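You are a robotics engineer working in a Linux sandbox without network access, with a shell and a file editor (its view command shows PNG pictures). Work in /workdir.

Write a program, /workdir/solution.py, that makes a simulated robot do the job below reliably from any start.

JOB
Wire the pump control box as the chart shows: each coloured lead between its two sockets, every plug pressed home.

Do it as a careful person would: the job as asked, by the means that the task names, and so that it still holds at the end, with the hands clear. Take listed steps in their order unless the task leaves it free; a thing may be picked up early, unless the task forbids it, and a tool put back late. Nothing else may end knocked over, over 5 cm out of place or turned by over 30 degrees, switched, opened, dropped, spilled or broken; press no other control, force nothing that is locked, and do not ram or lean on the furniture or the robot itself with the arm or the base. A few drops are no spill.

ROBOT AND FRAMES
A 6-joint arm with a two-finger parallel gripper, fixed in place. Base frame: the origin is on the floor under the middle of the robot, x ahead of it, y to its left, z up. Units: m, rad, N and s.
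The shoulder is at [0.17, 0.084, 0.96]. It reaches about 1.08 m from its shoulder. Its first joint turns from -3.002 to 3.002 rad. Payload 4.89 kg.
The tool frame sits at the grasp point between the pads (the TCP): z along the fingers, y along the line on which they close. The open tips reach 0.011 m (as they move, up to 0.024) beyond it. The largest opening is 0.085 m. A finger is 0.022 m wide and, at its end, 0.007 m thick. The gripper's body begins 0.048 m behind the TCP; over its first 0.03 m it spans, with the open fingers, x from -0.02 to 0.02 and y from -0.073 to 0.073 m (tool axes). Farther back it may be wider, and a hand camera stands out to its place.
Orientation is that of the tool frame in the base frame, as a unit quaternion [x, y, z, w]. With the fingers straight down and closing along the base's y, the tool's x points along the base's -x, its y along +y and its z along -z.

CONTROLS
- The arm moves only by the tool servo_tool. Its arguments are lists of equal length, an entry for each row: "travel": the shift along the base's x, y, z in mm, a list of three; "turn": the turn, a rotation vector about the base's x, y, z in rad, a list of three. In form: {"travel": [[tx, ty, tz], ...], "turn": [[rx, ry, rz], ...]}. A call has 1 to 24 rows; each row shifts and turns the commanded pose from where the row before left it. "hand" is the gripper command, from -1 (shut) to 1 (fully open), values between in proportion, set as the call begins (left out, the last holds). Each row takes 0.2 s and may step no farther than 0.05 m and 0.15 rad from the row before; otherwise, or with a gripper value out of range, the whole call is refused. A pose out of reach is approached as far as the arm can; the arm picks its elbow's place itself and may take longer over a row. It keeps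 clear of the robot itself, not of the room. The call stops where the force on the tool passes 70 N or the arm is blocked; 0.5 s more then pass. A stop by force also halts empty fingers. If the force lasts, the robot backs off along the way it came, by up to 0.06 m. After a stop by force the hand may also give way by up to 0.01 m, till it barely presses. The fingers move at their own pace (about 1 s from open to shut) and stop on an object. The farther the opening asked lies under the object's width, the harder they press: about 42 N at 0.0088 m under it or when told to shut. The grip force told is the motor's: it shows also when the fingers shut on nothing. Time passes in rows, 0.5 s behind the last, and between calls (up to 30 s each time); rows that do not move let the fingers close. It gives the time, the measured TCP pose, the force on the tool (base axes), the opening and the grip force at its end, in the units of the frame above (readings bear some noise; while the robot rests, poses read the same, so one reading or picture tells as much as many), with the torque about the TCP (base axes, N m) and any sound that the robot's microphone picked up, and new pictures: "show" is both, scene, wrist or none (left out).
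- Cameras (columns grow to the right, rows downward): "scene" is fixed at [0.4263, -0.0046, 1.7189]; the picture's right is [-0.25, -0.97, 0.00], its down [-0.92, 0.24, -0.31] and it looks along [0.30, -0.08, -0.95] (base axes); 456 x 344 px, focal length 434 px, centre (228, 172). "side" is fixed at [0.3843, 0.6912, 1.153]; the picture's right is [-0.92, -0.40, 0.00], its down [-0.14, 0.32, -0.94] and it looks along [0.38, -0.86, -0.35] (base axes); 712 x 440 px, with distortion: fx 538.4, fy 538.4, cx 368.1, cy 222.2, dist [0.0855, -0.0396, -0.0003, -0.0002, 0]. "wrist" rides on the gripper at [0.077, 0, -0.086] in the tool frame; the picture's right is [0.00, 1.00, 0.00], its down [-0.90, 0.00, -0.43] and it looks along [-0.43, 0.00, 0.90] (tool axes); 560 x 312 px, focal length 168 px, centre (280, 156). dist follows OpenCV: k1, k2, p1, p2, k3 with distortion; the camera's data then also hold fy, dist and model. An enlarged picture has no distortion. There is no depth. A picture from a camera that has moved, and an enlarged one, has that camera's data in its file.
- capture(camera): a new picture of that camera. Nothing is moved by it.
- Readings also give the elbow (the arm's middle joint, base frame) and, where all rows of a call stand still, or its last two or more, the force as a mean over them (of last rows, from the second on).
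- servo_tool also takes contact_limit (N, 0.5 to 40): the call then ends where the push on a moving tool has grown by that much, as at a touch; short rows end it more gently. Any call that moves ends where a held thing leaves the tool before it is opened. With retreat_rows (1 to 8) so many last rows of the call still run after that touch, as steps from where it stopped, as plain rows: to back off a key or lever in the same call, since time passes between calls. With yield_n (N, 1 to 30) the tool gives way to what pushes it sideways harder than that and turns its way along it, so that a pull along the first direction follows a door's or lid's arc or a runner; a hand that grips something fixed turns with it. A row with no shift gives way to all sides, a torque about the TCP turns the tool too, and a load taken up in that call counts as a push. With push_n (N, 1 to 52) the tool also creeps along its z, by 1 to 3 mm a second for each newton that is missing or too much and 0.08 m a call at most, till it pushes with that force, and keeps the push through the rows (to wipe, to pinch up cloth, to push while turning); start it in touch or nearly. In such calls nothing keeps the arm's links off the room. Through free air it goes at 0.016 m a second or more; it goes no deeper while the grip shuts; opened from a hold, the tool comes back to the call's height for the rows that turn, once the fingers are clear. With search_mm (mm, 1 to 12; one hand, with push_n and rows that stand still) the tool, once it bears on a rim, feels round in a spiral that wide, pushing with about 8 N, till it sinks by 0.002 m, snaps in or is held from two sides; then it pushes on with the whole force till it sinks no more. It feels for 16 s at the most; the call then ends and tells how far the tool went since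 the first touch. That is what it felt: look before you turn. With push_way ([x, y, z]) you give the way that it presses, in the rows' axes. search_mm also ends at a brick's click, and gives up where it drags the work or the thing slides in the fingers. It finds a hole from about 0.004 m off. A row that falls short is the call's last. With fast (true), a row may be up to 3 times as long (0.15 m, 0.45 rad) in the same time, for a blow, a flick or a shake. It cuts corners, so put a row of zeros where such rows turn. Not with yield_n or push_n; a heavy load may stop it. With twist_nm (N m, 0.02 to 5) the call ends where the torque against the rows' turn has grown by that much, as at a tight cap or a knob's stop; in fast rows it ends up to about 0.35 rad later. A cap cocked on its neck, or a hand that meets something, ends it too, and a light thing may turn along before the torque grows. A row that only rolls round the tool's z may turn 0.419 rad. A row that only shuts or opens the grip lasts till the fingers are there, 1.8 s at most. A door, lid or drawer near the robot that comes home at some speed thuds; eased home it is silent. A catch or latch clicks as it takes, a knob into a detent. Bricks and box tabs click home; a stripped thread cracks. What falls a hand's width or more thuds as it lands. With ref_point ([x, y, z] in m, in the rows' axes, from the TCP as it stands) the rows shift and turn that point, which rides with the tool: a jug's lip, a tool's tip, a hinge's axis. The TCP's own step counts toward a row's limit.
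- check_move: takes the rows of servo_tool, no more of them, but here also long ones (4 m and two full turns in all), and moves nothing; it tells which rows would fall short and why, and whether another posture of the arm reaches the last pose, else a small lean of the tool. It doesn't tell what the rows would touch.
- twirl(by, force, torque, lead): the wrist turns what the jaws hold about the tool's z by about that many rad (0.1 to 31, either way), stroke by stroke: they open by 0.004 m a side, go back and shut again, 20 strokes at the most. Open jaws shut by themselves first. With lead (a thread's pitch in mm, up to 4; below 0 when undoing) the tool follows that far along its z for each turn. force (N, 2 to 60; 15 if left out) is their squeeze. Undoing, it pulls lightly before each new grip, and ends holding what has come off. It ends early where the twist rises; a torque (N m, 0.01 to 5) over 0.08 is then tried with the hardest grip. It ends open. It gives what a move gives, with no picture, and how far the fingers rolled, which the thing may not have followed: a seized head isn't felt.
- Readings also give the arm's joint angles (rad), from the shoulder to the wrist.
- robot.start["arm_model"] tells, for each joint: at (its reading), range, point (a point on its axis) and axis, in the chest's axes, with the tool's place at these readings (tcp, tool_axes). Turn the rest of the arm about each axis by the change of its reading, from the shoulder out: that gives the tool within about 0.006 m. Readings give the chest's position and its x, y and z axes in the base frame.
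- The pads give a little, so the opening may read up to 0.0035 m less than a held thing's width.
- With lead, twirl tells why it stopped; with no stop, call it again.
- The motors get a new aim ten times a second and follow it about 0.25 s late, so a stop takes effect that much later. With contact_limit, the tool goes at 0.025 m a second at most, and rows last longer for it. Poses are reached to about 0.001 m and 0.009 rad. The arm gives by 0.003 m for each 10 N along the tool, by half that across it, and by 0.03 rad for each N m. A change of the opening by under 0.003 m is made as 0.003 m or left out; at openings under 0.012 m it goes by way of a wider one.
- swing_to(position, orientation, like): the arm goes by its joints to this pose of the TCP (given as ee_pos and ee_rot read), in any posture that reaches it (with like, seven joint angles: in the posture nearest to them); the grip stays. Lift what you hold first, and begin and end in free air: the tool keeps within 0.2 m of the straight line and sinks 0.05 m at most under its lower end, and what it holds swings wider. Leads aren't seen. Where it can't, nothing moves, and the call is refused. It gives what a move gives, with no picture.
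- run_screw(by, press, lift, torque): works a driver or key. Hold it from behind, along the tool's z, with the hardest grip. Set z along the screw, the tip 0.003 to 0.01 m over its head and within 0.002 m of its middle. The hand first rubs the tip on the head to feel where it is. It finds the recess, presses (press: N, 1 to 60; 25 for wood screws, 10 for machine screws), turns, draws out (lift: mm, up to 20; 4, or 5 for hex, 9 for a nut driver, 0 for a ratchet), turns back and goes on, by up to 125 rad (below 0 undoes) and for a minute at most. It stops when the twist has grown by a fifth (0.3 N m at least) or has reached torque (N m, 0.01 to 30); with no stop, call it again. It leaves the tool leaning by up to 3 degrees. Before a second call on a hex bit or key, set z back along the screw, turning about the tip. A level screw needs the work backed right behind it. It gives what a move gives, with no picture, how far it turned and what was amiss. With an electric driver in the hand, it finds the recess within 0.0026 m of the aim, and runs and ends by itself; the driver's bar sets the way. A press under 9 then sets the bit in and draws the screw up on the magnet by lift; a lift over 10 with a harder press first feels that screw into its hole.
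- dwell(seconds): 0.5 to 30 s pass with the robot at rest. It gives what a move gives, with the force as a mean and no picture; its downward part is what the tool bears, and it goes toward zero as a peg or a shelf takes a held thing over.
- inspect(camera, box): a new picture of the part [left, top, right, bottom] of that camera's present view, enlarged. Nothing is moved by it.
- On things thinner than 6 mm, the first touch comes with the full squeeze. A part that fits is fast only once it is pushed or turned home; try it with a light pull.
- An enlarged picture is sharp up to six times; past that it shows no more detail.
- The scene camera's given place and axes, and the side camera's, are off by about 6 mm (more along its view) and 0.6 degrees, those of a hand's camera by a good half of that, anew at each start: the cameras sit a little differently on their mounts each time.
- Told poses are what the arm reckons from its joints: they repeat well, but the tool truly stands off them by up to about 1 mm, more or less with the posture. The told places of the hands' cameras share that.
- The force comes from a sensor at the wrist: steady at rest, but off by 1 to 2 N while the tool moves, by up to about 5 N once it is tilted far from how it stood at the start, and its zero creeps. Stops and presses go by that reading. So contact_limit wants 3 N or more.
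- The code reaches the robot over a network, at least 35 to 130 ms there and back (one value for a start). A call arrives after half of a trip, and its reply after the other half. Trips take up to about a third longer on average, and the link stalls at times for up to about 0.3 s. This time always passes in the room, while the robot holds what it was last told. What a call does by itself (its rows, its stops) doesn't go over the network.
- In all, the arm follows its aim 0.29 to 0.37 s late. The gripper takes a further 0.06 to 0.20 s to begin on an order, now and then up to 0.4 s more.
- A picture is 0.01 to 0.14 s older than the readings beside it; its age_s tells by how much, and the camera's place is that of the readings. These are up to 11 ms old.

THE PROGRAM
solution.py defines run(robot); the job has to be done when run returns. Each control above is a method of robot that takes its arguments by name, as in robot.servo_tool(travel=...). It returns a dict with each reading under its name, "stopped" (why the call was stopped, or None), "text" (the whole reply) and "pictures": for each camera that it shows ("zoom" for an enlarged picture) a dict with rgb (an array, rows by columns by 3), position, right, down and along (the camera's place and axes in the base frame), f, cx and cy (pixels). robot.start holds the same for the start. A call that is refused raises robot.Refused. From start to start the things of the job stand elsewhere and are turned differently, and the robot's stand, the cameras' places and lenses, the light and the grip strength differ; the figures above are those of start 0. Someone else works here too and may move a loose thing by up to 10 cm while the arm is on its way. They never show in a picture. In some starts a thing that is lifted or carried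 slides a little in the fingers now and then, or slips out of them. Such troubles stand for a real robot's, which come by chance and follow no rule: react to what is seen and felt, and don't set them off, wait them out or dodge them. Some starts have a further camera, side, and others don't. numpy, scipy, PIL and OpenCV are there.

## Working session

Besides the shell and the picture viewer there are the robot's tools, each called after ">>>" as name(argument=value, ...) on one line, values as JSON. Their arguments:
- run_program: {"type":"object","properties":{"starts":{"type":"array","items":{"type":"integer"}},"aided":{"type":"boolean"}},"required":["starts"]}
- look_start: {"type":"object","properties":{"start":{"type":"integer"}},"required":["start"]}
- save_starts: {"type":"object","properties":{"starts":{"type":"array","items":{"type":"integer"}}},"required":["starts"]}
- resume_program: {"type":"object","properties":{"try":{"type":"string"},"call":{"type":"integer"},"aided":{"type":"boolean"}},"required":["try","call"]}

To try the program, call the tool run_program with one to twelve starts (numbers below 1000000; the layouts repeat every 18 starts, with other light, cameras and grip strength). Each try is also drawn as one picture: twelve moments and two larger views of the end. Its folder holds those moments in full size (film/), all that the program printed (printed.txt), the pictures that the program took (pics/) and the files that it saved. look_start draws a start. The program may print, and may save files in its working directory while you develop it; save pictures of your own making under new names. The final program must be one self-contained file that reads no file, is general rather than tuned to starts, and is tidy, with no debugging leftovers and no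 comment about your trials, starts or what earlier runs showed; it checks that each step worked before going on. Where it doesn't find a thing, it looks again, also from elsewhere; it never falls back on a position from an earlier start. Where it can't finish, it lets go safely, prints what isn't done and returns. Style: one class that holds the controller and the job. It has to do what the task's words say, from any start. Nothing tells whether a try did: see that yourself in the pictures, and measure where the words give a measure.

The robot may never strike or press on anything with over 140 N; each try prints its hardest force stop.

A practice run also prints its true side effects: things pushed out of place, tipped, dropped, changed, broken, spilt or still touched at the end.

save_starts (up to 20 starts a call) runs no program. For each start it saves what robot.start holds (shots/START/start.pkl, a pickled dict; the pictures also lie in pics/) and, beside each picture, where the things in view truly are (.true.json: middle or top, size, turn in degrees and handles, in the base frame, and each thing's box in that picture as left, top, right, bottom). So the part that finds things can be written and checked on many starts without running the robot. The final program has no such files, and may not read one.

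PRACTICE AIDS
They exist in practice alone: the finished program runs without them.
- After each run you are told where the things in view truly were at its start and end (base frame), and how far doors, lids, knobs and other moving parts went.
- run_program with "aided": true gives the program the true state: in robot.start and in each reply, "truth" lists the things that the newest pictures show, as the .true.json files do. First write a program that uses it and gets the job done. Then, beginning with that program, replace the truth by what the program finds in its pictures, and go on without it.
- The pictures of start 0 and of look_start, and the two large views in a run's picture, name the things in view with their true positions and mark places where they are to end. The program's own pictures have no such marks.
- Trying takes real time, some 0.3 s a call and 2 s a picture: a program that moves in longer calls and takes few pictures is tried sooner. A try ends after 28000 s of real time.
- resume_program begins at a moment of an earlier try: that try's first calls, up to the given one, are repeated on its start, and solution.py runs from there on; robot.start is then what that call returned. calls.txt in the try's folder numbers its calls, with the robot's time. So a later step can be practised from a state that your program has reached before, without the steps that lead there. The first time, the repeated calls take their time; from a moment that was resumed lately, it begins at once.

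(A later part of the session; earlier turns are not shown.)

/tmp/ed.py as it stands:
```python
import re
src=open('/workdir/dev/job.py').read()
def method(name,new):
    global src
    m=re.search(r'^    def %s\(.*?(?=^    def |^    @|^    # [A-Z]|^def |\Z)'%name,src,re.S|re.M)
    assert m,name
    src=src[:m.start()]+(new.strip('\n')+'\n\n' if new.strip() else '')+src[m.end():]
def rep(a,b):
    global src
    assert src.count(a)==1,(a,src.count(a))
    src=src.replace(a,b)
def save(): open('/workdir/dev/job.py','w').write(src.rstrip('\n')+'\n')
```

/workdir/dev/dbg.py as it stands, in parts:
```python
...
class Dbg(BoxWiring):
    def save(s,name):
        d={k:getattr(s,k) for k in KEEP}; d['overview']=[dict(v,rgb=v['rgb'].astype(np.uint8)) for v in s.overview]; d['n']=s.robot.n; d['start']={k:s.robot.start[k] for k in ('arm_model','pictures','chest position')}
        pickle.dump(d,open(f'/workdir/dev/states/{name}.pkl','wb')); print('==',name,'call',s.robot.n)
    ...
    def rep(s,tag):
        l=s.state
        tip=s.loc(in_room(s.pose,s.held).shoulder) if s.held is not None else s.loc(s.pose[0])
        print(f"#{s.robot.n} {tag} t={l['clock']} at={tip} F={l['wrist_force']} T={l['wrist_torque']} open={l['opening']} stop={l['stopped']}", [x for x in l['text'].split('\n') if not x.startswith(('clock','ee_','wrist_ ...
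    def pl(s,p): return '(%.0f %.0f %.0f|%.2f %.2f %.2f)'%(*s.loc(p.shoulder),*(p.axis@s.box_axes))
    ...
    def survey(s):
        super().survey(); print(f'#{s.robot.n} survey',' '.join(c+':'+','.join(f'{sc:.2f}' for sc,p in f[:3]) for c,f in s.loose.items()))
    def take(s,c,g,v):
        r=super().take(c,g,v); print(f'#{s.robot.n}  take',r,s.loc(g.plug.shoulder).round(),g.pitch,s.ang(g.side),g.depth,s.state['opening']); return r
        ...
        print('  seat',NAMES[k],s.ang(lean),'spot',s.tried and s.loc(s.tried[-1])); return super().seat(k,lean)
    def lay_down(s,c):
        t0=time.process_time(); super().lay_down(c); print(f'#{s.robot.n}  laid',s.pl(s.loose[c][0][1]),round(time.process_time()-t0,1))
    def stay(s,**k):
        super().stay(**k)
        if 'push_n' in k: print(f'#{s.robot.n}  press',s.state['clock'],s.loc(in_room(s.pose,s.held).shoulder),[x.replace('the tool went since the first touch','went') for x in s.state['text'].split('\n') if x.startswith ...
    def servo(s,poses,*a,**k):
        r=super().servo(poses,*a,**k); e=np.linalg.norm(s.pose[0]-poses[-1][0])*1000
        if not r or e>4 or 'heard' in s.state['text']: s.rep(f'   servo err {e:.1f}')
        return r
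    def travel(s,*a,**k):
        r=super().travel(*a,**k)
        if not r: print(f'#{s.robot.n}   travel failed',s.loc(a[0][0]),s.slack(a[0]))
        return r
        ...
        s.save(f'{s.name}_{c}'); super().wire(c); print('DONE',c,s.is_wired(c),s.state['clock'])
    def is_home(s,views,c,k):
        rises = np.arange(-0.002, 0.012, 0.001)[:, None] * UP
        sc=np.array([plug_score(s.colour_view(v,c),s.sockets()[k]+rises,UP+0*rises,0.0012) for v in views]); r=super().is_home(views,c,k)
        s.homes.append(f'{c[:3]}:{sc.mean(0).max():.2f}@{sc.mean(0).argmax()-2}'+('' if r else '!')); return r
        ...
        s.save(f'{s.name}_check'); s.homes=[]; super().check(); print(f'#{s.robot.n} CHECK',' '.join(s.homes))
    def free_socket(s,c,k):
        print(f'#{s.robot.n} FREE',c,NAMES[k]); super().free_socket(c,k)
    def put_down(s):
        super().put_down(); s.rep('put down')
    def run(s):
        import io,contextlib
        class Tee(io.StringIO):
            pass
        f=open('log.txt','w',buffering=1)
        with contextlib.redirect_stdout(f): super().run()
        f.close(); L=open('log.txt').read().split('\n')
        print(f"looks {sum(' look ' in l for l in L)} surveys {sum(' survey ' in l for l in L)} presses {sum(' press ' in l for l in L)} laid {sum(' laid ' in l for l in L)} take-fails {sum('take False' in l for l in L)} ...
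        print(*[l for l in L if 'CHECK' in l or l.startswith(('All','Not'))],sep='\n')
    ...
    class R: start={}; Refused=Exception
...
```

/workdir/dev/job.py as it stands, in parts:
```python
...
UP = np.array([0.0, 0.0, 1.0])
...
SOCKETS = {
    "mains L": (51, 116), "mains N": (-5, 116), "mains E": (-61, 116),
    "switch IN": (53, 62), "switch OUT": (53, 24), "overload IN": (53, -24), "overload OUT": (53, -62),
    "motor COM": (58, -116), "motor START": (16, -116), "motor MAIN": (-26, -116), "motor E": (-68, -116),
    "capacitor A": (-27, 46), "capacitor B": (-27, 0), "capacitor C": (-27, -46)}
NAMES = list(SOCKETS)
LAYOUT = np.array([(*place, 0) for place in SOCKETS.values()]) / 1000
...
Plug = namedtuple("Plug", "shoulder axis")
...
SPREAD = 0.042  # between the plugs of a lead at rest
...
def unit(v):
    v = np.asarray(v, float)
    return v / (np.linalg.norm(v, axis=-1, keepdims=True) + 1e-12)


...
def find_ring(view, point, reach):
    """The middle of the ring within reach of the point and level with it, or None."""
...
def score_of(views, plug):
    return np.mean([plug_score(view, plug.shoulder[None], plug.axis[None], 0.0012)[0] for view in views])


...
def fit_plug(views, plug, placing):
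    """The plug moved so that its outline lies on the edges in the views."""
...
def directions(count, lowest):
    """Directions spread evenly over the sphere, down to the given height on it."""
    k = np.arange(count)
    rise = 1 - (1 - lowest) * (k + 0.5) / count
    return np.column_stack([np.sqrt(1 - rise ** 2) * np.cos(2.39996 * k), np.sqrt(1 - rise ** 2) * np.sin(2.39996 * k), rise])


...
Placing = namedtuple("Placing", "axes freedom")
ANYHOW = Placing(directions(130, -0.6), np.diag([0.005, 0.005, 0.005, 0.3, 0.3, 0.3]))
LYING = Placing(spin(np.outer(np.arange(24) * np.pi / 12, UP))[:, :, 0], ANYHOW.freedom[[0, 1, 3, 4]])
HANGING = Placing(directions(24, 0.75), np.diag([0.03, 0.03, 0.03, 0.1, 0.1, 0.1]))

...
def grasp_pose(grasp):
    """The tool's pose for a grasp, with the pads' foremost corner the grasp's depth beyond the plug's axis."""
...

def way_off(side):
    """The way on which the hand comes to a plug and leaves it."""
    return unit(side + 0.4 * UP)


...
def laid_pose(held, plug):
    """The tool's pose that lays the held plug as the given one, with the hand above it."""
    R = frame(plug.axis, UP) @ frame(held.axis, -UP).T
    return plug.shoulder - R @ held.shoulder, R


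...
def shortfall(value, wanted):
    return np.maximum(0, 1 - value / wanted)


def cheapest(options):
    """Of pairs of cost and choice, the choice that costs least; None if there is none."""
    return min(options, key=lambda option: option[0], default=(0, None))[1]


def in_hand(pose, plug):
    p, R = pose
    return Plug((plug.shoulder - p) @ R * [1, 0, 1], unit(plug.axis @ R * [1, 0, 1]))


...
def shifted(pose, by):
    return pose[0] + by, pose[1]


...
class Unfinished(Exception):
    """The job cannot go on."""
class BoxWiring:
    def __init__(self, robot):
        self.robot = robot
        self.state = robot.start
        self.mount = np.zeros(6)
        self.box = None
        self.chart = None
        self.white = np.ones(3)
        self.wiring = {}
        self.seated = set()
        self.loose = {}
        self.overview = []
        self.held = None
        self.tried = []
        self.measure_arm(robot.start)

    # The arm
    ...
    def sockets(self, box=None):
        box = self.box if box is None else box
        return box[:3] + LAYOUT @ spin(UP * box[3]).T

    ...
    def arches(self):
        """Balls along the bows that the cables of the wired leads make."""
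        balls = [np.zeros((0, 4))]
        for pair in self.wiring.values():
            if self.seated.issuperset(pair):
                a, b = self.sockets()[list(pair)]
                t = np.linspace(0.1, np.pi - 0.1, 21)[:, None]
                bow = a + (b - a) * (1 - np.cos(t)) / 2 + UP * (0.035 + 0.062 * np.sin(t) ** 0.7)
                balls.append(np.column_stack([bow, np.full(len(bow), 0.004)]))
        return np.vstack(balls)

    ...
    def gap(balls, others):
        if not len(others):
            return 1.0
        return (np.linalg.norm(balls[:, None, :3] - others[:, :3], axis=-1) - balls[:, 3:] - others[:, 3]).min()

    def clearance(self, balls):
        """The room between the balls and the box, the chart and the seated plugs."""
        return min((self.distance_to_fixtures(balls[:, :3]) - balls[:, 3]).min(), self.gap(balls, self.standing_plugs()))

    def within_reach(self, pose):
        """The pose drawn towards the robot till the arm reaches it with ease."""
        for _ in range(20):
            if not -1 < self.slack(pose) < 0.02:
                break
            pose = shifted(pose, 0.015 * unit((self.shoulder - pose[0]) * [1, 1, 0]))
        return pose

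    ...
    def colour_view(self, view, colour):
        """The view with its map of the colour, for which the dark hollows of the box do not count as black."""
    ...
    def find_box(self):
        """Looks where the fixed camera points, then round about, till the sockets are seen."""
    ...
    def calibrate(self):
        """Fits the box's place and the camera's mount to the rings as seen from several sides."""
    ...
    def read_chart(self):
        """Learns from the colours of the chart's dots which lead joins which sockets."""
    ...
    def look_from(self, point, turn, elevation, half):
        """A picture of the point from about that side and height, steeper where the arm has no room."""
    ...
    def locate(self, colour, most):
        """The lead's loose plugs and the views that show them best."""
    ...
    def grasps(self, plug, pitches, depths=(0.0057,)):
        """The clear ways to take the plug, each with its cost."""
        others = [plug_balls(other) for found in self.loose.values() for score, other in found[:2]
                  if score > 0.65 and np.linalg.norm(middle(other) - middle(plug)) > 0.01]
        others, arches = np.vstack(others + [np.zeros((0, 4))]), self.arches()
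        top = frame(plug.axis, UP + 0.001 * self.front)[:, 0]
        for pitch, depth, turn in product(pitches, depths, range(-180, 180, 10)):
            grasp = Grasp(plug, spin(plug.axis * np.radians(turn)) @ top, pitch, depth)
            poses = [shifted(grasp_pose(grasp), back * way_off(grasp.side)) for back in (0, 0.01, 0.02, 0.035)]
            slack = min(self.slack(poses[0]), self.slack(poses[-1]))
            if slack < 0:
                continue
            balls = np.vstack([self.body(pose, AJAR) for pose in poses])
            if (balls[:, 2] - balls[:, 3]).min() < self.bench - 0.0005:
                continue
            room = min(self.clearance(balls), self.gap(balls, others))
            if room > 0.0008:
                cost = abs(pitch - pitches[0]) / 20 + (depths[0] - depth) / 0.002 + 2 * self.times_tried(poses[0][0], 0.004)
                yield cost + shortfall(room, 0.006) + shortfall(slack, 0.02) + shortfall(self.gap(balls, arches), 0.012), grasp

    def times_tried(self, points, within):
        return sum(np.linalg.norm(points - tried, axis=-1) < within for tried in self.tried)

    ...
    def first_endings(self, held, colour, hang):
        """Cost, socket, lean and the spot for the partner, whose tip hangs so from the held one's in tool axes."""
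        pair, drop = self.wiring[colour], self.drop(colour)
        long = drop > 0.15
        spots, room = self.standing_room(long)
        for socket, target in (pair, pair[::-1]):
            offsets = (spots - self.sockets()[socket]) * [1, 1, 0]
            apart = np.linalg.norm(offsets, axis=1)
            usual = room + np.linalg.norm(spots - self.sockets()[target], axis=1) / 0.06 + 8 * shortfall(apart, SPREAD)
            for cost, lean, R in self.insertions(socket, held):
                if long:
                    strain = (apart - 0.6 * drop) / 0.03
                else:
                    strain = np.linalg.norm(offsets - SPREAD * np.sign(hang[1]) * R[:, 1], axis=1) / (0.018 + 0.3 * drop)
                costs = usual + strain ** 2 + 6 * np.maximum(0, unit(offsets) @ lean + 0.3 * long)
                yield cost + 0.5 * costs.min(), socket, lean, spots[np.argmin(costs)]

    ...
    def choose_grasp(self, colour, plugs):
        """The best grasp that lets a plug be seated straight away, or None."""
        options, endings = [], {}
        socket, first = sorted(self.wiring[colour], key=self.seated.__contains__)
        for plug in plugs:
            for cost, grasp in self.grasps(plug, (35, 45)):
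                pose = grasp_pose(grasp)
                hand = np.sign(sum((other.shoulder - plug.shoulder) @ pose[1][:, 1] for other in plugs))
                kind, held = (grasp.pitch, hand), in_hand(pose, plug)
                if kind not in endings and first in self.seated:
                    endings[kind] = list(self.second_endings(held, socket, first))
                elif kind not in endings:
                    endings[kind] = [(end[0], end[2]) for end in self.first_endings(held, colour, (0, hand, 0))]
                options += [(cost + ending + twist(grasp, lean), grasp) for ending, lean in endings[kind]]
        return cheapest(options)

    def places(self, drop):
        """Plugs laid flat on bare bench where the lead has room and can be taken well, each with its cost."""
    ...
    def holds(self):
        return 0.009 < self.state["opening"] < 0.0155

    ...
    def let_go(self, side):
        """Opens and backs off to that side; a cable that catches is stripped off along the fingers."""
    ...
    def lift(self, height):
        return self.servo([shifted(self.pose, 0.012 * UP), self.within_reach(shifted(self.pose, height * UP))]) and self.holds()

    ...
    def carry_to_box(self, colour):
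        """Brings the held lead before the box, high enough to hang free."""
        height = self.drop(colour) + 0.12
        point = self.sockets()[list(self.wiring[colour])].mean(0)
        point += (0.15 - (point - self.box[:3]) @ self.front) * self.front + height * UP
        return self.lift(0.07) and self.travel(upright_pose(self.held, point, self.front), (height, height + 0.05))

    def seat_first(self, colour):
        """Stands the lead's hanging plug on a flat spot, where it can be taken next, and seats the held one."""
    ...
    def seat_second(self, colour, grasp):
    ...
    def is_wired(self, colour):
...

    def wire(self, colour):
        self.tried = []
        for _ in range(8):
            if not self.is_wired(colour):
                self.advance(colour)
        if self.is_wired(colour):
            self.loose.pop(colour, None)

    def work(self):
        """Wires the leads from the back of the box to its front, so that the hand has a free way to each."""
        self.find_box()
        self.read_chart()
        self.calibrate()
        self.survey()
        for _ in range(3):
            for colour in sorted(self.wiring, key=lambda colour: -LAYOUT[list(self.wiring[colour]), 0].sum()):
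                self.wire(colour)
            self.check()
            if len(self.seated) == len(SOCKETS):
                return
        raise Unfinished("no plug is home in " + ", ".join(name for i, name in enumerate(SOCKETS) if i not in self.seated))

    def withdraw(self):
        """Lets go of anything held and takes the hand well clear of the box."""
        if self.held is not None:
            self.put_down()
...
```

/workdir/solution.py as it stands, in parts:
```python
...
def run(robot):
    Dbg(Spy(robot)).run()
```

```bash
cd /workdir; cat > /tmp/e2.py <<'E'
exec(open('/tmp/ed.py').read())
rep('HANGING = Placing(directions(24, 0.75), np.diag([0.03, 0.03, 0.03, 0.1, 0.1, 0.1]))',
    'HANGING = Placing(directions(14, 0.92), np.diag([0.03, 0.03, 0.03, 0.1, 0.1, 0.1]))\nIN_SOCKET = Placing(UP[None], ANYHOW.freedom[[2]])')
rep('0.035 + 0.062 * np.sin(t) ** 0.7','0.035 + 0.072 * np.sin(t) ** 0.6')
rep('        self.tried = []\n        self.measure_arm','        self.tried = []\n        self.brush_cables = False\n        self.measure_arm')
method('is_home','''
    def rise(self, views, colour, socket):
        """How far the views show the colour's plug standing out of the socket; infinite if it is not in it."""
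        point, views = self.sockets()[socket], [self.colour_view(view, colour) for view in views]
        plug = fit_plug(views, Plug(point, UP), IN_SOCKET)
        if max(score_of([view], plug) for view in views) < 0.25 or any(find_ring(view, point, 0.002) is not None for view in views):
            return np.inf
        return plug.shoulder[2] - point[2]
''')
method('check','')
method('free_socket','')
rep('''                  if score > 0.65 and np''','''                  if score > 0.45 and np''')
rep('''            room = min(self.clearance(balls), self.gap(balls, others))
            if room > 0.0008:
                cost = abs(pitch - pitches[0]) / 20 + (depths[0] - depth) / 0.002 + 2 * self.times_tried(poses[0][0], 0.004)
                yield cost + shortfall(room, 0.006) + shortfall(slack, 0.02) + shortfall(self.gap(balls, arches), 0.012), grasp
''','''            room, to_cables = min(self.clearance(balls), self.gap(balls, others)), self.gap(balls, arches)
            if room > 0.0008 and (to_cables > 0 or self.brush_cables):
                cost = abs(pitch - pitches[0]) / 20 + (depths[0] - depth) / 0.002 + 2 * self.times_tried(poses[0][0], 0.004)
                yield cost + shortfall(room, 0.006) + shortfall(slack, 0.02) + 2 * shortfall(to_cables, 0.012), grasp
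''')
rep('for back in (0, 0.01, 0.02, 0.035)]','for back in (0, 0.01, 0.025, 0.045)]')
rep('long = drop > 0.15','long = drop > 0.08')
rep('''strain = (apart - 0.6 * drop) / 0.03''','''strain = (apart - 0.11 - 0.15 * drop) / 0.03''')
rep('''strain = np.linalg.norm(offsets - SPREAD * np.sign(hang[1]) * R[:, 1], axis=1) / (0.018 + 0.3 * drop)''',
    '''strain = np.linalg.norm(offsets - SPREAD * unit(R @ hang * [1, 1, 0]), axis=1) / 0.03''')
rep('''                pose = grasp_pose(grasp)
                hand = np.sign(sum((other.shoulder - plug.shoulder) @ pose[1][:, 1] for other in plugs))
                kind, held = (grasp.pitch, hand), in_hand(pose, plug)
''','''                hand, held = partner_side(grasp, plugs), in_hand(grasp_pose(grasp), plug)
                kind = grasp.pitch, hand
''')
rep('''self.first_endings(held, colour, (0, hand, 0))]''','''self.first_endings(held, colour, (-0.5, hand, 0.4))]''')
rep('''def way_off(side):''','''def partner_side(grasp, plugs):
    """To which side, along the tool's y, the lead's other plug lies."""
    return np.sign(sum((plug.shoulder - grasp.plug.shoulder) @ grasp_pose(grasp)[1][:, 1] for plug in plugs))


def way_off(side):''')
method('lay_down','''
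    def lay_down(self, colour, side):
        """Lays the held lead on a free part of the bench, its other plug first and off to that side."""
        drop = self.drop(colour)
        plug = cheapest(self.places(drop))
        if plug is not None and self.lift(0.08):
            pose = laid_pose(self.held, plug)
            above = shifted(pose, (drop + 0.07) * UP + (0.04 + 0.4 * drop) * plug.axis + 0.05 * side * pose[1][:, 1])
            if self.travel(self.within_reach(above), drop + np.array([0.07, 0.13, 0.19])):
                self.servo([shifted(pose, 0.012 * UP)], 0.02)
                self.loose[colour] = [(1, plug)]
        self.put_down()
''')
method('advance','''
    # The job

    def advance(self, colour):
        """One step with a lead: seats a plug, or else puts the lead where that can be done."""
        seated = self.seated.intersection(self.wiring[colour])
        plugs, views = self.locate(colour, 2 - len(seated))
        grasp = self.choose_grasp(colour, plugs)
        if seated:
            if grasp is None:
                self.free_socket(colour, seated.pop())
            elif self.take(colour, grasp, views) and not self.seat_second(colour, grasp):
                self.put_down()
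            return
        steep = (option for plug in plugs for option in self.grasps(plug, (75, 90, 60, 105, 120), (0.0057, 0.003)))
        ready, grasp = grasp is not None, grasp or cheapest(steep)
        if grasp is None:
            self.brush_cables = True
        elif self.take(colour, grasp, views) and not (ready and self.carry_to_box(colour) and self.seat_first(colour)):
            if self.holds():
                self.lay_down(colour, partner_side(grasp, plugs))
            else:
                self.let_go(self.front)

    def free_socket(self, colour, socket):
        """Counts the socket's plug as loose, so that it is sought there and taken anew."""
        self.seated.remove(socket)
        self.loose[colour] = [(0, Plug(self.sockets()[socket], UP))]

    def press_again(self, colour, socket, rise, views):
        """Presses home a plug that stands a little out of its socket."""
        self.seated.remove(socket)
        grasp = cheapest(self.grasps(Plug(self.sockets()[socket] + rise * UP, UP), (35, 45)))
        if grasp is not None and self.take(colour, grasp, [self.colour_view(view, colour) for view in views]):
            self.stay(push_n=24, push_way=[0, 0, -1], search_mm=1)
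            self.let_go(grasp.side)
        self.seated.add(socket)

    def check(self, colours, sights):
        """Looks whether the leads' plugs are home and sees to those that are not; tells whether all were."""
        plugs = [(colour, socket) for colour in colours for socket in self.seated.intersection(self.wiring[colour])]
        points = self.sockets()[[socket for colour in colours for socket in self.wiring[colour]]]
        centre, half = points.mean(0) + 0.01 * UP, 0.03 + np.ptp(points, axis=0).max() / 3
        wide, sound = [self.look_from(centre, turn, elevation, half) for turn, elevation in sights], True
        for colour, socket in plugs:
            if self.rise(wide, colour, socket) > 0.001:
                close = [self.look_from(self.sockets()[socket], turn, 48, 0.04) for turn in (-45, 10, 45)]
                rise = self.rise(close, colour, socket)
                if rise > 0.005:
                    self.free_socket(colour, socket)
                elif rise > 0.0012:
                    self.press_again(colour, socket, rise, close)
                sound &= rise <= 0.0012
        return sound
''')
method('wire','''
    def wire(self, colour):
        self.tried = []
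        for step in range(12):
            self.brush_cables |= step >= 7
            if not self.is_wired(colour):
                self.advance(colour)
            elif self.check([colour], ((-25, 30), (25, 30))):
                self.loose.pop(colour, None)
                break
        self.brush_cables = False
''')
method('work','''
    def work(self):
        """Wires the leads from the back of the box to its front, so that the hand has a free way to each."""
        self.find_box()
        self.read_chart()
        self.calibrate()
        self.survey()
        order = sorted(self.wiring, key=lambda colour: -LAYOUT[list(self.wiring[colour]), 0].sum())
        for _ in range(3):
            for colour in order:
                if not self.is_wired(colour):
                    self.wire(colour)
            if self.check(order, ((30, 40), (0, 50), (-30, 40))) and len(self.seated) == len(SOCKETS):
                return
        empty = [name for socket, name in enumerate(SOCKETS) if socket not in self.seated]
        raise Unfinished("no plug is home in " + ", ".join(empty) if empty else "a plug is not quite home")
''')
save()
p='/workdir/dev/dbg.py'; s=open(p).read()
a=s.index("    def is_home("); b=s.index("    def free_socket(")
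s=s[:a]+'''    def rise(s,views,c,k):
        r=super().rise(views,c,k); s.homes.append(f'{c[:3]}:{r*1000:.1f}'); return r
    def check(s,cs,*a):
        if len(cs)>1: s.save(f'{s.name}_check')
        s.homes=[]; r=super().check(cs,*a); print(f'#{s.robot.n}','CHECK' if len(cs)>1 else ' rise',r,' '.join(s.homes)); return r
    def press_again(s,c,k,*a):
        print(f'#{s.robot.n} AGAIN',c,NAMES[k]); super().press_again(c,k,*a)
'''+s[b:]
s=s.replace("def lay_down(s,c):\n        t0=time.process_time(); super().lay_down(c); print(f'#{s.robot.n}  laid',s.pl(s.loose[c][0][1]),round(time.process_time()-t0,1))","def lay_down(s,c,side):\n        super().lay_down(c,side); print(f'#{s.robot.n}  laid',s.loose[c] and s.pl(s.loose[c][0][1]),side)")
s=s.replace("""stop={l['stopped']}",""","""stop={str(l['stopped'])[:70]}",""")
s=s.replace("""freed {sum(' FREE ' in l for l in L)}""","""freed {sum(' FREE ' in l for l in L)} again {sum(' AGAIN ' in l for l in L)} pops {sum('pop' in l for l in L)}""")
open(p,'w').write(s)
E
python3 /tmp/e2.py; python3 -c "import sys; sys.path.insert(0,'dev'); import dbg"
```

```text
(no output)
```

>>> run_program(starts=[0,2,6,10])

```text
start 0: the program ran to its end; ended at 794 s after 425 calls; force stops 0; side effects: none; picture: runs/017_start0/film.png
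truly, at the start (base frame, m): brown lead middle [0.816, 0.166, 0.743]; brown plug middle [0.842, 0.107, 0.746], turned 4.0 degrees; brown plug middle [0.8, 0.104, 0.746], turned 4.0 degrees; red lead middle [0.722, 0.175, 0.743]; red plug middle [0.755, 0.122, 0.746], turned 16.0 degrees; red plug middle [0.715, 0.111, 0.746], turned 16.0 degrees; blue lead middle [0.69, 0.262, 0.743]; blue plug middle [0.695, 0.196, 0.746], turned -14.0 degrees; blue plug middle [0.654, 0.206, 0.746], turned -14.0 degrees; green lead middle [0.593, 0.189, 0.742]; green plug middle [0.58, 0.094, 0.746], turned -20.0 degrees; green plug middle [0.541, 0.109, 0.746], turned -20.0 degrees; black lead middle [0.827, -0.346, 0.743]; black plug middle [0.865, -0.294, 0.746], turned -17.0 degrees; black plug middle [0.825, -0.282, 0.746], turned -17.0 degrees; orange lead middle [0.71, -0.372, 0.743]
truly, at the end (base frame, m): brown lead middle [0.775, 0.019, 0.854]; brown plug middle [0.773, -0.008, 0.794], turned -154.0 degrees; brown plug middle [0.771, 0.046, 0.794], turned -158.0 degrees; red lead middle [0.776, -0.073, 0.854]; red plug middle [0.773, -0.094, 0.794], turned -143.0 degrees; red plug middle [0.773, -0.046, 0.794], turned -157.0 degrees; blue lead middle [0.708, 0.01, 0.855]; blue plug middle [0.693, -0.024, 0.794], turned -157.0 degrees; blue plug middle [0.715, 0.046, 0.794], turned -173.0 degrees; green lead middle [0.672, -0.071, 0.834]; green plug middle [0.652, -0.187, 0.794], turned -33.0 degrees; green plug middle [0.659, 0.046, 0.794], turned 127.0 degrees; black lead middle [0.77, -0.158, 0.853]; black plug middle [0.778, -0.186, 0.794], turned 178.0 degrees; black plug middle [0.772, -0.132, 0.794], turned -160.0 degrees; orange lead middle [0.695, -0.163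, 0.828]
looks 23 surveys 2 presses 19 laid 0 take-fails 0 no-partner 0 freed 1 again 0 pops 1 servo 7 travel 0
#424 CHECK True bla:0.6 bla:0.3 red:1.2 red:-0.1 red:0.8 bro:1.0 bro:0.3 ora:1.1 ora:0.6 ora:1.1 ora:0.2 blu:0.7 blu:-0.2 pur:0.4 pur:-0.2 gre:1.1 gre:-0.1 gre:0.4
All leads are wired as the chart shows.

start 2: the program ran to its end; ended at 697 s after 373 calls; force stops 0; side effects: none; picture: runs/017_start2/film.png
truly, at the start (base frame, m): brown lead middle [0.939, 0.424, 0.743]; brown plug middle [0.956, 0.362, 0.746], turned -4.0 degrees; brown plug middle [0.914, 0.365, 0.746], turned -3.0 degrees; red lead middle [0.829, 0.444, 0.743]; red plug middle [0.822, 0.38, 0.746], turned -25.0 degrees; red plug middle [0.785, 0.398, 0.746], turned -24.0 degrees; blue lead middle [0.75, 0.367, 0.743]; blue plug middle [0.756, 0.301, 0.746], turned -13.0 degrees; blue plug middle [0.715, 0.311, 0.746], turned -13.0 degrees; green lead middle [0.559, 0.447, 0.742]; green plug middle [0.606, 0.364, 0.746], turned 16.0 degrees; green plug middle [0.565, 0.352, 0.746], turned 16.0 degrees; black lead middle [0.854, -0.203, 0.743]; black plug middle [0.838, -0.142, 0.746], turned 34.0 degrees; black plug middle [0.803, -0.165, 0.746], turned 33.0 degrees; orange lead middle [0.766, -0.152, 0.743]
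truly, at the end (base frame, m): brown lead middle [0.826, 0.218, 0.854]; brown plug middle [0.823, 0.192, 0.794], turned -160.0 degrees; brown plug middle [0.821, 0.246, 0.794], turned -172.0 degrees; red lead middle [0.827, 0.13, 0.854]; red plug middle [0.823, 0.106, 0.794], turned -134.0 degrees; red plug middle [0.823, 0.154, 0.794], turned -157.0 degrees; blue lead middle [0.758, 0.209, 0.855]; blue plug middle [0.743, 0.176, 0.794], turned 179.0 degrees; blue plug middle [0.765, 0.246, 0.794], turned 172.0 degrees; green lead middle [0.724, 0.127, 0.834]; green plug middle [0.702, 0.013, 0.794], turned -68.0 degrees; green plug middle [0.709, 0.246, 0.794], turned 113.0 degrees; black lead middle [0.829, 0.041, 0.854]; black plug middle [0.823, 0.068, 0.794], turned 25.0 degrees; black plug middle [0.828, 0.014, 0.794], turned 37.0 degrees; orange lead middle [0.767, 0.048, 0.857]
looks 18 surveys 1 presses 14 laid 3 take-fails 1 no-partner 0 freed 0 again 0 pops 0 servo 3 travel 0
#372 CHECK True bla:-0.2 bla:0.1 red:0.3 red:0.2 bro:0.4 bro:0.2 ora:0.2 ora:0.1 blu:0.3 blu:-0.3 pur:-0.2 pur:-0.1 gre:0.1 gre:0.2
All leads are wired as the chart shows.

start 6: the program ran to its end; ended at 890 s after 472 calls; force stops 0; side effects: none; picture: runs/017_start6/film.png
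truly, at the start (base frame, m): brown lead middle [0.795, 0.319, 0.743]; brown plug middle [0.844, 0.277, 0.746], turned 31.0 degrees; brown plug middle [0.808, 0.256, 0.746], turned 31.0 degrees; red lead middle [0.714, 0.311, 0.743]; red plug middle [0.754, 0.261, 0.746], turned 19.0 degrees; red plug middle [0.714, 0.248, 0.746], turned 19.0 degrees; blue lead middle [0.66, 0.354, 0.743]; blue plug middle [0.673, 0.29, 0.746], turned -7.0 degrees; blue plug middle [0.631, 0.294, 0.746], turned -7.0 degrees; green lead middle [0.511, 0.281, 0.742]; green plug middle [0.557, 0.197, 0.746], turned 16.0 degrees; green plug middle [0.517, 0.186, 0.746], turned 16.0 degrees; black lead middle [0.853, -0.238, 0.743]; black plug middle [0.833, -0.178, 0.746], turned 38.0 degrees; black plug middle [0.8, -0.203, 0.746], turned 38.0 degrees; orange lead middle [0.739, -0.241, 0.743]
truly, at the end (base frame, m): brown lead middle [0.776, 0.119, 0.854]; brown plug middle [0.773, 0.092, 0.794], turned -164.0 degrees; brown plug middle [0.771, 0.146, 0.794], turned -175.0 degrees; red lead middle [0.776, 0.031, 0.854]; red plug middle [0.773, 0.006, 0.794], turned -153.0 degrees; red plug middle [0.772, 0.055, 0.794], turned -158.0 degrees; blue lead middle [0.708, 0.109, 0.855]; blue plug middle [0.693, 0.076, 0.794], turned -177.0 degrees; blue plug middle [0.715, 0.146, 0.794], turned 172.0 degrees; green lead middle [0.673, 0.028, 0.834]; green plug middle [0.652, -0.086, 0.794], turned -84.0 degrees; green plug middle [0.659, 0.147, 0.794], turned 112.0 degrees; black lead middle [0.77, -0.059, 0.854]; black plug middle [0.778, -0.086, 0.794], turned -167.0 degrees; black plug middle [0.772, -0.032, 0.794], turned -158.0 degrees; orange lead middle [0.701, -0.06, 0.827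]
looks 25 surveys 2 presses 18 laid 1 take-fails 2 no-partner 0 freed 2 again 0 pops 2 servo 9 travel 0
#471 CHECK True bla:0.4 bla:0.3 red:1.9 red:-0.3 red:1.2 red:-0.0 bro:1.0 bro:-0.2 bro:1.0 bro:-0.1 ora:0.9 ora:1.0 ora:0.4 blu:1.1 blu:-0.4 blu:0.5 pur:0.1 pur:0.5 gre:1.0 gre:0.7
All leads are wired as the chart shows.

start 10: the program ran to its end; ended at 2077 s after 941 calls; force stops 0; side effects: none; picture: runs/017_start10/film.png
truly, at the start (base frame, m): brown lead middle [0.811, 0.315, 0.743]; brown plug middle [0.791, 0.255, 0.746], turned -38.0 degrees; brown plug middle [0.758, 0.281, 0.746], turned -38.0 degrees; red lead middle [0.667, 0.397, 0.743]; red plug middle [0.708, 0.349, 0.746], turned 21.0 degrees; red plug middle [0.669, 0.333, 0.746], turned 21.0 degrees; blue lead middle [0.616, 0.41, 0.743]; blue plug middle [0.624, 0.345, 0.746], turned -11.0 degrees; blue plug middle [0.583, 0.353, 0.746], turned -11.0 degrees; green lead middle [0.43, 0.271, 0.742]; green plug middle [0.505, 0.212, 0.746], turned 39.0 degrees; green plug middle [0.473, 0.186, 0.746], turned 39.0 degrees; black lead middle [0.803, -0.201, 0.743]; black plug middle [0.81, -0.138, 0.746], turned 13.0 degrees; black plug middle [0.769, -0.147, 0.746], turned 13.0 degrees; orange lead middle [0.655, -0.196, 0.743]
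truly, at the end (base frame, m): brown lead middle [0.726, 0.169, 0.854]; brown plug middle [0.723, 0.142, 0.794], turned -156.0 degrees; brown plug middle [0.721, 0.196, 0.794], turned -158.0 degrees; red lead middle [0.727, 0.08, 0.854]; red plug middle [0.723, 0.056, 0.794], turned -152.0 degrees; red plug middle [0.723, 0.104, 0.794], turned -158.0 degrees; blue lead middle [0.658, 0.161, 0.855]; blue plug middle [0.643, 0.126, 0.794], turned -158.0 degrees; blue plug middle [0.665, 0.196, 0.794], turned -173.0 degrees; green lead middle [0.587, 0.076, 0.818]; green plug middle [0.609, 0.196, 0.794], turned 160.0 degrees; green plug middle [0.602, -0.037, 0.795], turned 6.0 degrees; black lead middle [0.729, -0.009, 0.854]; black plug middle [0.723, 0.018, 0.794], turned 21.0 degrees; black plug middle [0.728, -0.036, 0.794], turned 67.0 degrees; orange lead middle [0.649, -0.004, 0.833]
looks 53 surveys 5 presses 43 laid 8 take-fails 3 no-partner 0 freed 8 again 0 pops 8 servo 23 travel 5
#649 CHECK False bla:0.2 bla:0.0 red:1.0 red:-0.0 red:0.8 bro:0.9 bro:0.8 ora:0.5 ora:inf ora:inf blu:1.1 blu:-0.2 blu:0.6 gre:0.6 gre:0.2
#877 CHECK False bla:0.2 bla:0.4 red:0.8 red:0.7 bro:0.9 bro:0.6 ora:0.8 ora:0.8 blu:1.0 blu:0.5 pur:0.9 pur:0.1 gre:0.4 gre:inf gre:inf
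#940 CHECK True bla:0.1 bla:0.1 red:0.8 red:0.4 bro:0.3 bro:0.5 ora:0.6 ora:0.9 blu:1.2 blu:-0.6 blu:0.0 pur:0.6 pur:-0.0 gre:0.9 gre:0.1
All leads are wired as the chart shows.
```

```bash
cd /workdir; cat > dev/odd.py <<'E'
# odd.py run... : prints only the leads that did not go the plain way
import sys,glob,re
for pat in sys.argv[1:]:
  for d in sorted(glob.glob(f'/workdir/runs/{pat}*')):
    try: t=open(d+'/log.txt').read()
    except OSError: continue
    print('=====',d.split('/')[-1])
    for b in re.split(r'(?m)^(?===)',t)[1:]:
        if 'check call' in b.split('\n')[0] and 'CHECK True' in b: continue
        lay=b.count(' laid ')
        if b.count(' look ')>2+lay or b.count(' press ')!=2 or b.count('servo err')>lay or 'False' in b or 'None [' in b.replace('stop=None','') or 'failed' in b or lay>1:
            print('\n'.join(re.sub(r'stop=stopped in row \d+: the force on the tool changed by as much as.*?(\[|$)',r'TOUCH \1',l).replace('went: ','').replace('heard: ','')[:190] for l in b.strip().split('\n')))
E
python3 dev/odd.py 017_start0 017_start2 017_start6
```

```text
===== 017_start0
== 017_start0_black call 21
#25 look black [ 117. -217.  -36.] (70, 50) ['0.81 (108 -201 -36|-0.30 -0.95 0.00)', '0.78 (148 -214 -36|-0.30 -0.96 0.00)']
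#31  take True [ 108. -201.  -36.] 35 -17 0.0057 0.012
#38  partner (array([123.,  -3.,   1.]), array([-0.77,  0.04,  0.64])) []
  seat motor COM 90 spot [ 54. -60.   0.]
#44  press 75.8 [  58.3 -116.     1.6] ['[0.0002, -0.0014, -0.0078]', 'snap']
#50 look black [ 54. -60.  22.] (22, 13) []
#54 look black [ 54. -60.  22.] (62, 45) []
#63 survey brown:0.99,0.99,0.66 red:0.97,0.96,0.55 orange:0.96,0.95,0.57 green:1.00,1.00,0.58 blue:0.98,0.97,0.56 purple:0.99,0.98,0.58 black:0.55,0.36,0.32
#67 look black [-246. -524.  -36.] (70, 50) []
#71 look black [ 46. -65.   6.] (70, 55) []
#75 look black [ 46. -65.   6.] (38, 26) []
#79 look black [  33. -128.    6.] (70, 55) []
#83 look black [  33. -128.    6.] (38, 26) []
#83 FREE black motor COM
#87 look black [  58. -116.   12.] (22, 13) []
#91 look black [  58. -116.   12.] (62, 45) ['0.76 (58 -116 -0|0.00 -0.04 1.00)']
#97  take True [  58. -116.   -0.] 35 -83 0.0057 0.0123
#98    servo err 0.4 t=156.7 at=[  58.3 -116.5   69.6] F=[0.3, -0.4, -1.0] T=[0.0, -0.01, -0.07] open=0.0123 stop=None ['pop']
#103  partner (array([-11., -30., -29.]), array([-0.12, -0.16,  0.98])) []
  seat overload OUT 0 spot [  54. -117.    0.]
#109  press 180.7 [ 53.5 -61.5   0.1] ['[-0.0017, 0.0003, -0.0082]', 'snap']
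#115 look black [  54. -117.   22.] (22, 13) ['0.75 (61 -117 9|-0.32 0.15 0.94)']
#120  take True [  61. -117.    9.] 35 17 0.0057 0.0127
  seat motor COM 0 spot [  54. -117.    0.]
#124  press 204.8 [  58.6 -115.6    0.8] ['[-0.001, 0.0006, -0.0079]', 'snap']
#130  rise True bla:0.0 bla:0.1
DONE black True 212.5
== 017_start0_brown call 171
#175 look brown [ 93. 175. -36.] (70, 50) ['0.95 (80 162 -36|-0.08 1.00 0.00)', '0.89 (122 165 -36|-0.08 1.00 0.00)']
#180  take True [ 80. 162. -36.] 35 5 0.0057 0.012
#185  partner (array([  8., -31., -29.]), array([-0.15, -0.15,  0.98])) []
  seat mains L 0 spot [54. 60.  0.]
#191  press 340.2 [ 47.9 116.8   3.7] ['[-0.0037, 0.0011, -0.0036]']
#194  press 349.9 [ 50.4 116.3   2. ] ['[-0.0048, 0.0, -0.0081]']
#197  press 356.9 [ 51.  116.2  -1.9] ['[-0.0013, 0.0002, -0.007]', 'snap']
#203 look brown [54. 60. 22.] (22, 13) ['1.00 (47 58 9|0.16 0.19 0.97)']
#208  take True [47. 58.  9.] 35 -2 0.0057 0.0123
  seat switch IN 0 spot [54. 60.  0.]
#212  press 381.8 [53.6 62.3 -0.6] ['[-0.0007, -0.0003, -0.0082]', 'snap']
#218  rise True bro:0.3 bro:0.1
DONE brown True 389.4
== 017_start0_orange call 218
#222 look orange [ -24. -238.  -36.] (70, 50) ['0.99 (-54 -236 -36|0.32 -0.95 0.00)', '0.98 (-14 -222 -36|0.32 -0.95 0.00)']
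#227  take True [ -54. -236.  -36.] 35 19 0.0057 0.012
#232  partner (array([ 28.,  29., -47.]), array([-0.07,  0.11,  0.99])) []
  seat capacitor C 15 spot [-15.  -6.   0.]
#238  press 439.8 [-28.7 -45.6   4.3] ['[-0.0022, 0.0007, -0.0045]']
#241  press 459.3 [-29.6 -45.5   3.8] ['[-0.0029, 0.0014, -0.0035]']
#242    servo err 7.1 t=460.2 at=[-31.5 -39.   13.8] F=[-1.5, -0.9, -0.3] T=[0.11, -0.22, 0.03] open=0.012 stop=None []
#244  press 466.2 [-27.6 -45.7  -1.3] ['[-0.0027, -0.0005, -0.0103]', 'snap']
#250 look orange [-15.  -6.  22.] (22, 13) ['0.98 (-23 -6 9|0.14 0.12 0.98)']
#255  take True [-23.  -6.   9.] 35 0 0.0057 0.0127
  seat motor START 0 spot [-15.  -6.   0.]
#259  press 490.4 [  16.8 -115.3   -0. ] ['[-0.0007, 0.0004, -0.0077]', 'snap']
#261    servo err 3.4 t=494.3 at=[ -39.9 -115.    43.7] F=[1.2, 1.7, -0.2] T=[0.02, -0.2, 0.03] open=0.0249 TOUCH ["stopped in row 2: the force on the tool changed by as much as was asked; t
#262    servo err 11.2 t=496.5 at=[ -42.  -115.2   54.9] F=[0.8, 0.7, 0.4] T=[0.04, -0.07, 0.07] open=0.0249 TOUCH ["stopped in row 2: the force on the tool changed by as much as was asked; 
#263    servo err 37.9 t=497.9 at=[ -49.3 -114.2   56. ] F=[2.2, 1.6, -0.2] T=[0.06, -0.1, 0.05] open=0.0243 TOUCH ["stopped in row 1: the force on the tool changed by as much as was asked; 
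#264    servo err 16.7 t=499.8 at=[ -47.6 -114.3   63.2] F=[0.8, 0.5, 0.0] T=[0.12, -0.1, 0.1] open=0.0243 TOUCH ["stopped in row 2: the force on the tool changed by as much as was asked; th
#265    servo err 40.9 t=501.0 at=[ -51.6 -114.1   64.2] F=[-1.0, 0.2, 0.2] T=[0.06, -0.22, 0.05] open=0.0249 TOUCH ["stopped in row 1: the force on the tool changed by as much as was asked;
#270  rise True ora:0.6 ora:0.5
DONE orange True 507.2
===== 017_start2
== 017_start2_black call 21
#25 look black [  56. -278.  -36.] (70, 50) ['0.75 (27 -285 -36|0.55 -0.84 0.00)', '0.63 (37 -302 -27|-0.61 0.45 0.65)', '0.63 (68 -264 -44|-0.18 -0.51 0.84)']
#28  take False [  37. -302.  -27.] 35 66 0.0057 0.0244
#32 look black [  32. -295.  -30.] (70, 50) ['0.70 (27 -285 -36|0.54 -0.84 0.00)', '0.66 (62 -262 -36|0.54 -0.84 0.00)']
#37  take True [  27. -285.  -36.] 75 33 0.0057 0.012
#41    servo err 27.1 t=67.3 at=[  -0.3 -359.6  -35.5] F=[-0.3, -0.2, 1.7] T=[-0.01, -0.06, -0.02] open=0.012 TOUCH ["stopped in row 1: the force on the tool changed by as much as was asked;
#43 put down t=71.0 at=[  -0.8 -414.1   13. ] F=[-0.3, 0.3, 0.2] T=[-0.04, 0.01, -0.03] open=0.0248 stop=None []
#43  laid (0 -360 -36|0.00 -1.00 0.00) 1.0
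#47 look black [   0. -372.  -36.] (70, 50) ['0.71 (5 -362 -36|-0.12 -0.99 0.00)', '0.58 (106 -445 -36|-0.95 -0.31 0.00)']
#52  take True [   5. -362.  -36.] 35 -7 0.0057 0.012
#59  partner (array([ 10.,  29., -26.]), array([-0.17,  0.15,  0.97])) []
  seat motor COM 15 spot [ 54. -60.   0.]
#65  press 114.5 [  57.8 -116.1   -0.5] ['[-0.0017, -0.0002, -0.0086]', 'snap']
#71 look black [ 54. -60.  22.] (22, 13) ['0.68 (47 -63 9|0.09 -0.14 0.99)', '0.48 (114 -102 -2|0.08 -0.06 1.00)']
#76  take True [ 47. -63.   9.] 35 2 0.0057 0.0124
  seat overload OUT 0 spot [ 54. -60.   0.]
#80  press 137.7 [ 53.9 -62.1  -0.7] ['[0.0001, 0.0001, -0.0081]', 'snap']
#86  rise True bla:-0.3 bla:-0.3
DONE black True 145.4
===== 017_start6
== 017_start6_black call 21
#25 look black [  91. -226.  -36.] (70, 50) ['0.75 (72 -224 -36|0.61 -0.79 0.00)', '0.59 (114 -210 -34|-0.65 0.08 0.76)']
#28  take False [ 114. -210.  -34.] 35 115 0.0057 0.0255
#32 look black [  89. -225.  -32.] (70, 50) ['0.77 (73 -224 -36|0.61 -0.79 0.00)', '0.53 (119 -208 -45|-0.46 -0.13 0.88)']
#34  take False [ 119. -208.  -45.] 35 -131 0.0057 0.0255
#38 look black [  91. -226.  -35.] (70, 50) ['0.77 (73 -224 -36|0.61 -0.79 0.00)', '0.59 (106 -198 -36|0.61 -0.79 0.00)', '0.58 (64 -217 8|0.62 -0.78 0.02)']
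#43  take True [  73. -224.  -36.] 75 38 0.0057 0.012
#47    servo err 27.5 t=84.8 at=[  99.3 -319.5  -35. ] F=[0.5, 0.5, 2.3] T=[-0.11, 0.04, 0.0] open=0.012 TOUCH ["stopped in row 1: the force on the tool changed by as much as was asked; the 
#49 put down t=88.7 at=[  72.9 -367.3   13.8] F=[1.0, 1.0, 0.1] T=[-0.17, 0.13, 0.01] open=0.0249 stop=None []
#49  laid (100 -320 -36|-0.50 -0.87 0.00) 1.0
#53 look black [  94. -330.  -36.] (70, 50) ['0.74 (100 -320 -36|-0.56 -0.83 0.00)', '0.73 (154 -406 -36|-0.97 -0.24 0.00)']
#58  take True [ 100. -320.  -36.] 35 -34 0.0057 0.012
#65  partner (array([125.,  -1.,   5.]), array([-0.58,  0.01,  0.81])) []
  seat motor COM 90 spot [ 54. -60.   0.]
#71  press 135.0 [  57.8 -115.9    0.2] ['[0.0, -0.001, -0.0082]', 'snap']
#77 look black [ 54. -60.  22.] (22, 13) []
#81 look black [ 54. -60.  22.] (62, 45) []
#90 survey brown:0.99,0.98,0.42 red:0.90,0.86,0.33 orange:0.97,0.94,0.56 green:1.00,1.00,0.60 blue:0.89,0.85,0.36 purple:1.00,0.99,0.58 black:0.53,0.42,0.35
#94 look black [-244. -524.  -36.] (70, 50) []
#98 look black [-245.  183.  -36.] (70, 50) []
#98 FREE black motor COM
#102 look black [  58. -116.   12.] (22, 13) ['0.48 (12 -137 19|0.60 -0.54 -0.59)', '0.46 (63 -118 1|-0.77 0.36 0.53)']
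#106 look black [  58. -116.   12.] (62, 45) ['0.79 (58 -116 0|-0.01 -0.01 1.00)']
#112  take True [  58. -116.    0.] 35 -83 0.0057 0.0123
#113    servo err 0.4 t=204.0 at=[  58.1 -116.4   69.6] F=[-1.5, -1.4, -2.0] T=[0.02, -0.17, 0.16] open=0.0123 stop=None ['pop']
#118  partner (array([ -7., -29., -28.]), array([-0.22, -0.11,  0.97])) []
  seat overload OUT 0 spot [  54. -117.    0.]
#124  press 240.5 [ 51.5 -62.5   3.6] ['[-0.0018, -0.0029, -0.0043]']
#125    servo err 4.7 t=241.4 at=[ 52.6 -58.8  14.5] F=[0.3, 1.0, 0.2] T=[-0.14, 0.08, -0.11] open=0.012 stop=None []
#127  press 247.8 [ 52.3 -62.2  -1.7] ['[-0.0012, 0.0001, -0.008]', 'snap']
#133 look black [  54. -117.   22.] (22, 13) ['0.68 (52 -114 10|-0.13 0.14 0.98)', '0.49 (53 -110 29|-0.88 -0.45 0.17)']
#138  take True [  52. -114.   10.] 35 5 0.0057 0.0129
  seat motor COM 0 spot [  54. -117.    0.]
#142  press 271.8 [  59.3 -116.4   -0.1] ['[-0.0008, -0.0002, -0.0081]', 'snap']
#148  rise True bla:0.1 bla:0.2
DONE black True 279.5
== 017_start6_orange call 230
#234 look orange [  -2. -209.  -36.] (70, 50) ['0.99 (-18 -200 -36|0.21 -0.98 0.00)', '0.97 (23 -191 -36|0.21 -0.98 0.00)']
#239  take True [ -18. -200.  -36.] 35 12 0.0057 0.012
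#244  partner (array([ 29.,  31., -48.]), array([-0.02,  0.12,  0.99])) []
  seat capacitor C 15 spot [-15.  -6.   0.]
#250  press 482.9 [-27.  -46.4   0.3] ['[-0.0013, -0.0007, -0.0083]', 'snap']
#256 look orange [-15.  -6.  22.] (22, 13) ['0.99 (-20 -6 10|0.22 0.14 0.97)']
#261  take True [-20.  -6.  10.] 35 2 0.0057 0.0129
  seat motor START 0 spot [-15.  -6.   0.]
#265  press 507.9 [  16.3 -116.4    0.4] ['[-0.0009, -0.0003, -0.0078]', 'snap']
#267    servo err 5.2 t=511.8 at=[ -40.4 -115.2   42.4] F=[2.8, 2.8, 0.7] T=[-0.16, 0.11, -0.09] open=0.0249 TOUCH ["stopped in row 2: the force on the tool changed by as much as was asked; 
#268    servo err 10.3 t=514.0 at=[ -43.3 -114.8   54.2] F=[1.7, 2.2, 0.7] T=[-0.17, 0.1, -0.1] open=0.0252 TOUCH ["stopped in row 2: the force on the tool changed by as much as was asked; t
#269    servo err 39.2 t=515.3 at=[ -48.4 -115.1   57. ] F=[2.8, 2.7, -0.1] T=[-0.17, 0.1, -0.1] open=0.0249 TOUCH ["stopped in row 1: the force on the tool changed by as much as was asked; 
#270    servo err 17.6 t=517.4 at=[ -47.4 -115.3   62.6] F=[2.3, 2.6, 0.1] T=[-0.14, 0.1, -0.05] open=0.0249 TOUCH ["stopped in row 2: the force on the tool changed by as much as was asked; 
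#271    servo err 40.5 t=518.6 at=[ -51.7 -115.2   64. ] F=[1.2, 1.3, 0.7] T=[-0.14, 0.11, -0.06] open=0.0252 TOUCH ["stopped in row 1: the force on the tool changed by as much as was asked;
#276  rise True ora:0.6 ora:0.5
DONE orange True 525.1
== 017_start6_purple call 317
#321 look purple [-153. -147.  -36.] (70, 50) ['1.00 (-184 -146 -36|0.39 -0.92 0.00)', '1.00 (-145 -130 -36|0.39 -0.92 0.00)']
#326  take True [-184. -146.  -36.] 35 23 0.0057 0.012
#331  partner (array([  50.,    8., -103.]), array([-0.05, -0.15,  0.99])) []
  seat motor MAIN 0 spot [  84. -222.  -42.]
#337  press 652.0 [ -26.2 -116.     3.7] ['[-0.0006, 0.0014, -0.0037]']
#340  press 658.3 [ -25.4 -116.6   -0.8] ['[-0.0012, -0.0005, -0.0081]', 'snap']
#346 look purple [  84. -222.  -20.] (70, 50) ['1.00 (74 -187 -36|-0.16 0.76 0.63)']
#346 FREE purple motor MAIN
#350 look purple [ -26. -116.   12.] (22, 13) ['0.94 (-26 -116 0|0.06 -0.01 1.00)']
#355  take True [ -26. -116.    0.] 45 -6 0.0057 0.0123
#356    servo err 0.5 t=683.1 at=[ -25.1 -116.5   70.2] F=[0.1, 0.2, -0.5] T=[-0.07, 0.04, -0.07] open=0.0123 stop=None ['pop']
#360  partner (array([  44.,   18., -113.]), array([ 0.02, -0.19,  0.98])) []
  seat motor MAIN -15 spot [ -18. -228.  -42.]
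#366  press 707.3 [ -25.3 -117.2    0. ] ['[-0.0008, 0.0004, -0.0081]', 'snap']
#372 look purple [ -18. -228.  -20.] (70, 50) ['0.98 (-10 -181 -35|0.49 0.58 0.65)']
#377  take True [ -10. -181.  -35.] 45 79 0.0057 0.0123
  seat capacitor B 0 spot [ -18. -228.  -42.]
#381  press 735.2 [-26.2  -0.5   0.9] ['[-0.0011, -0.0002, -0.0085]', 'snap']
#387  rise True pur:0.2 pur:0.4
DONE purple True 743.2
```

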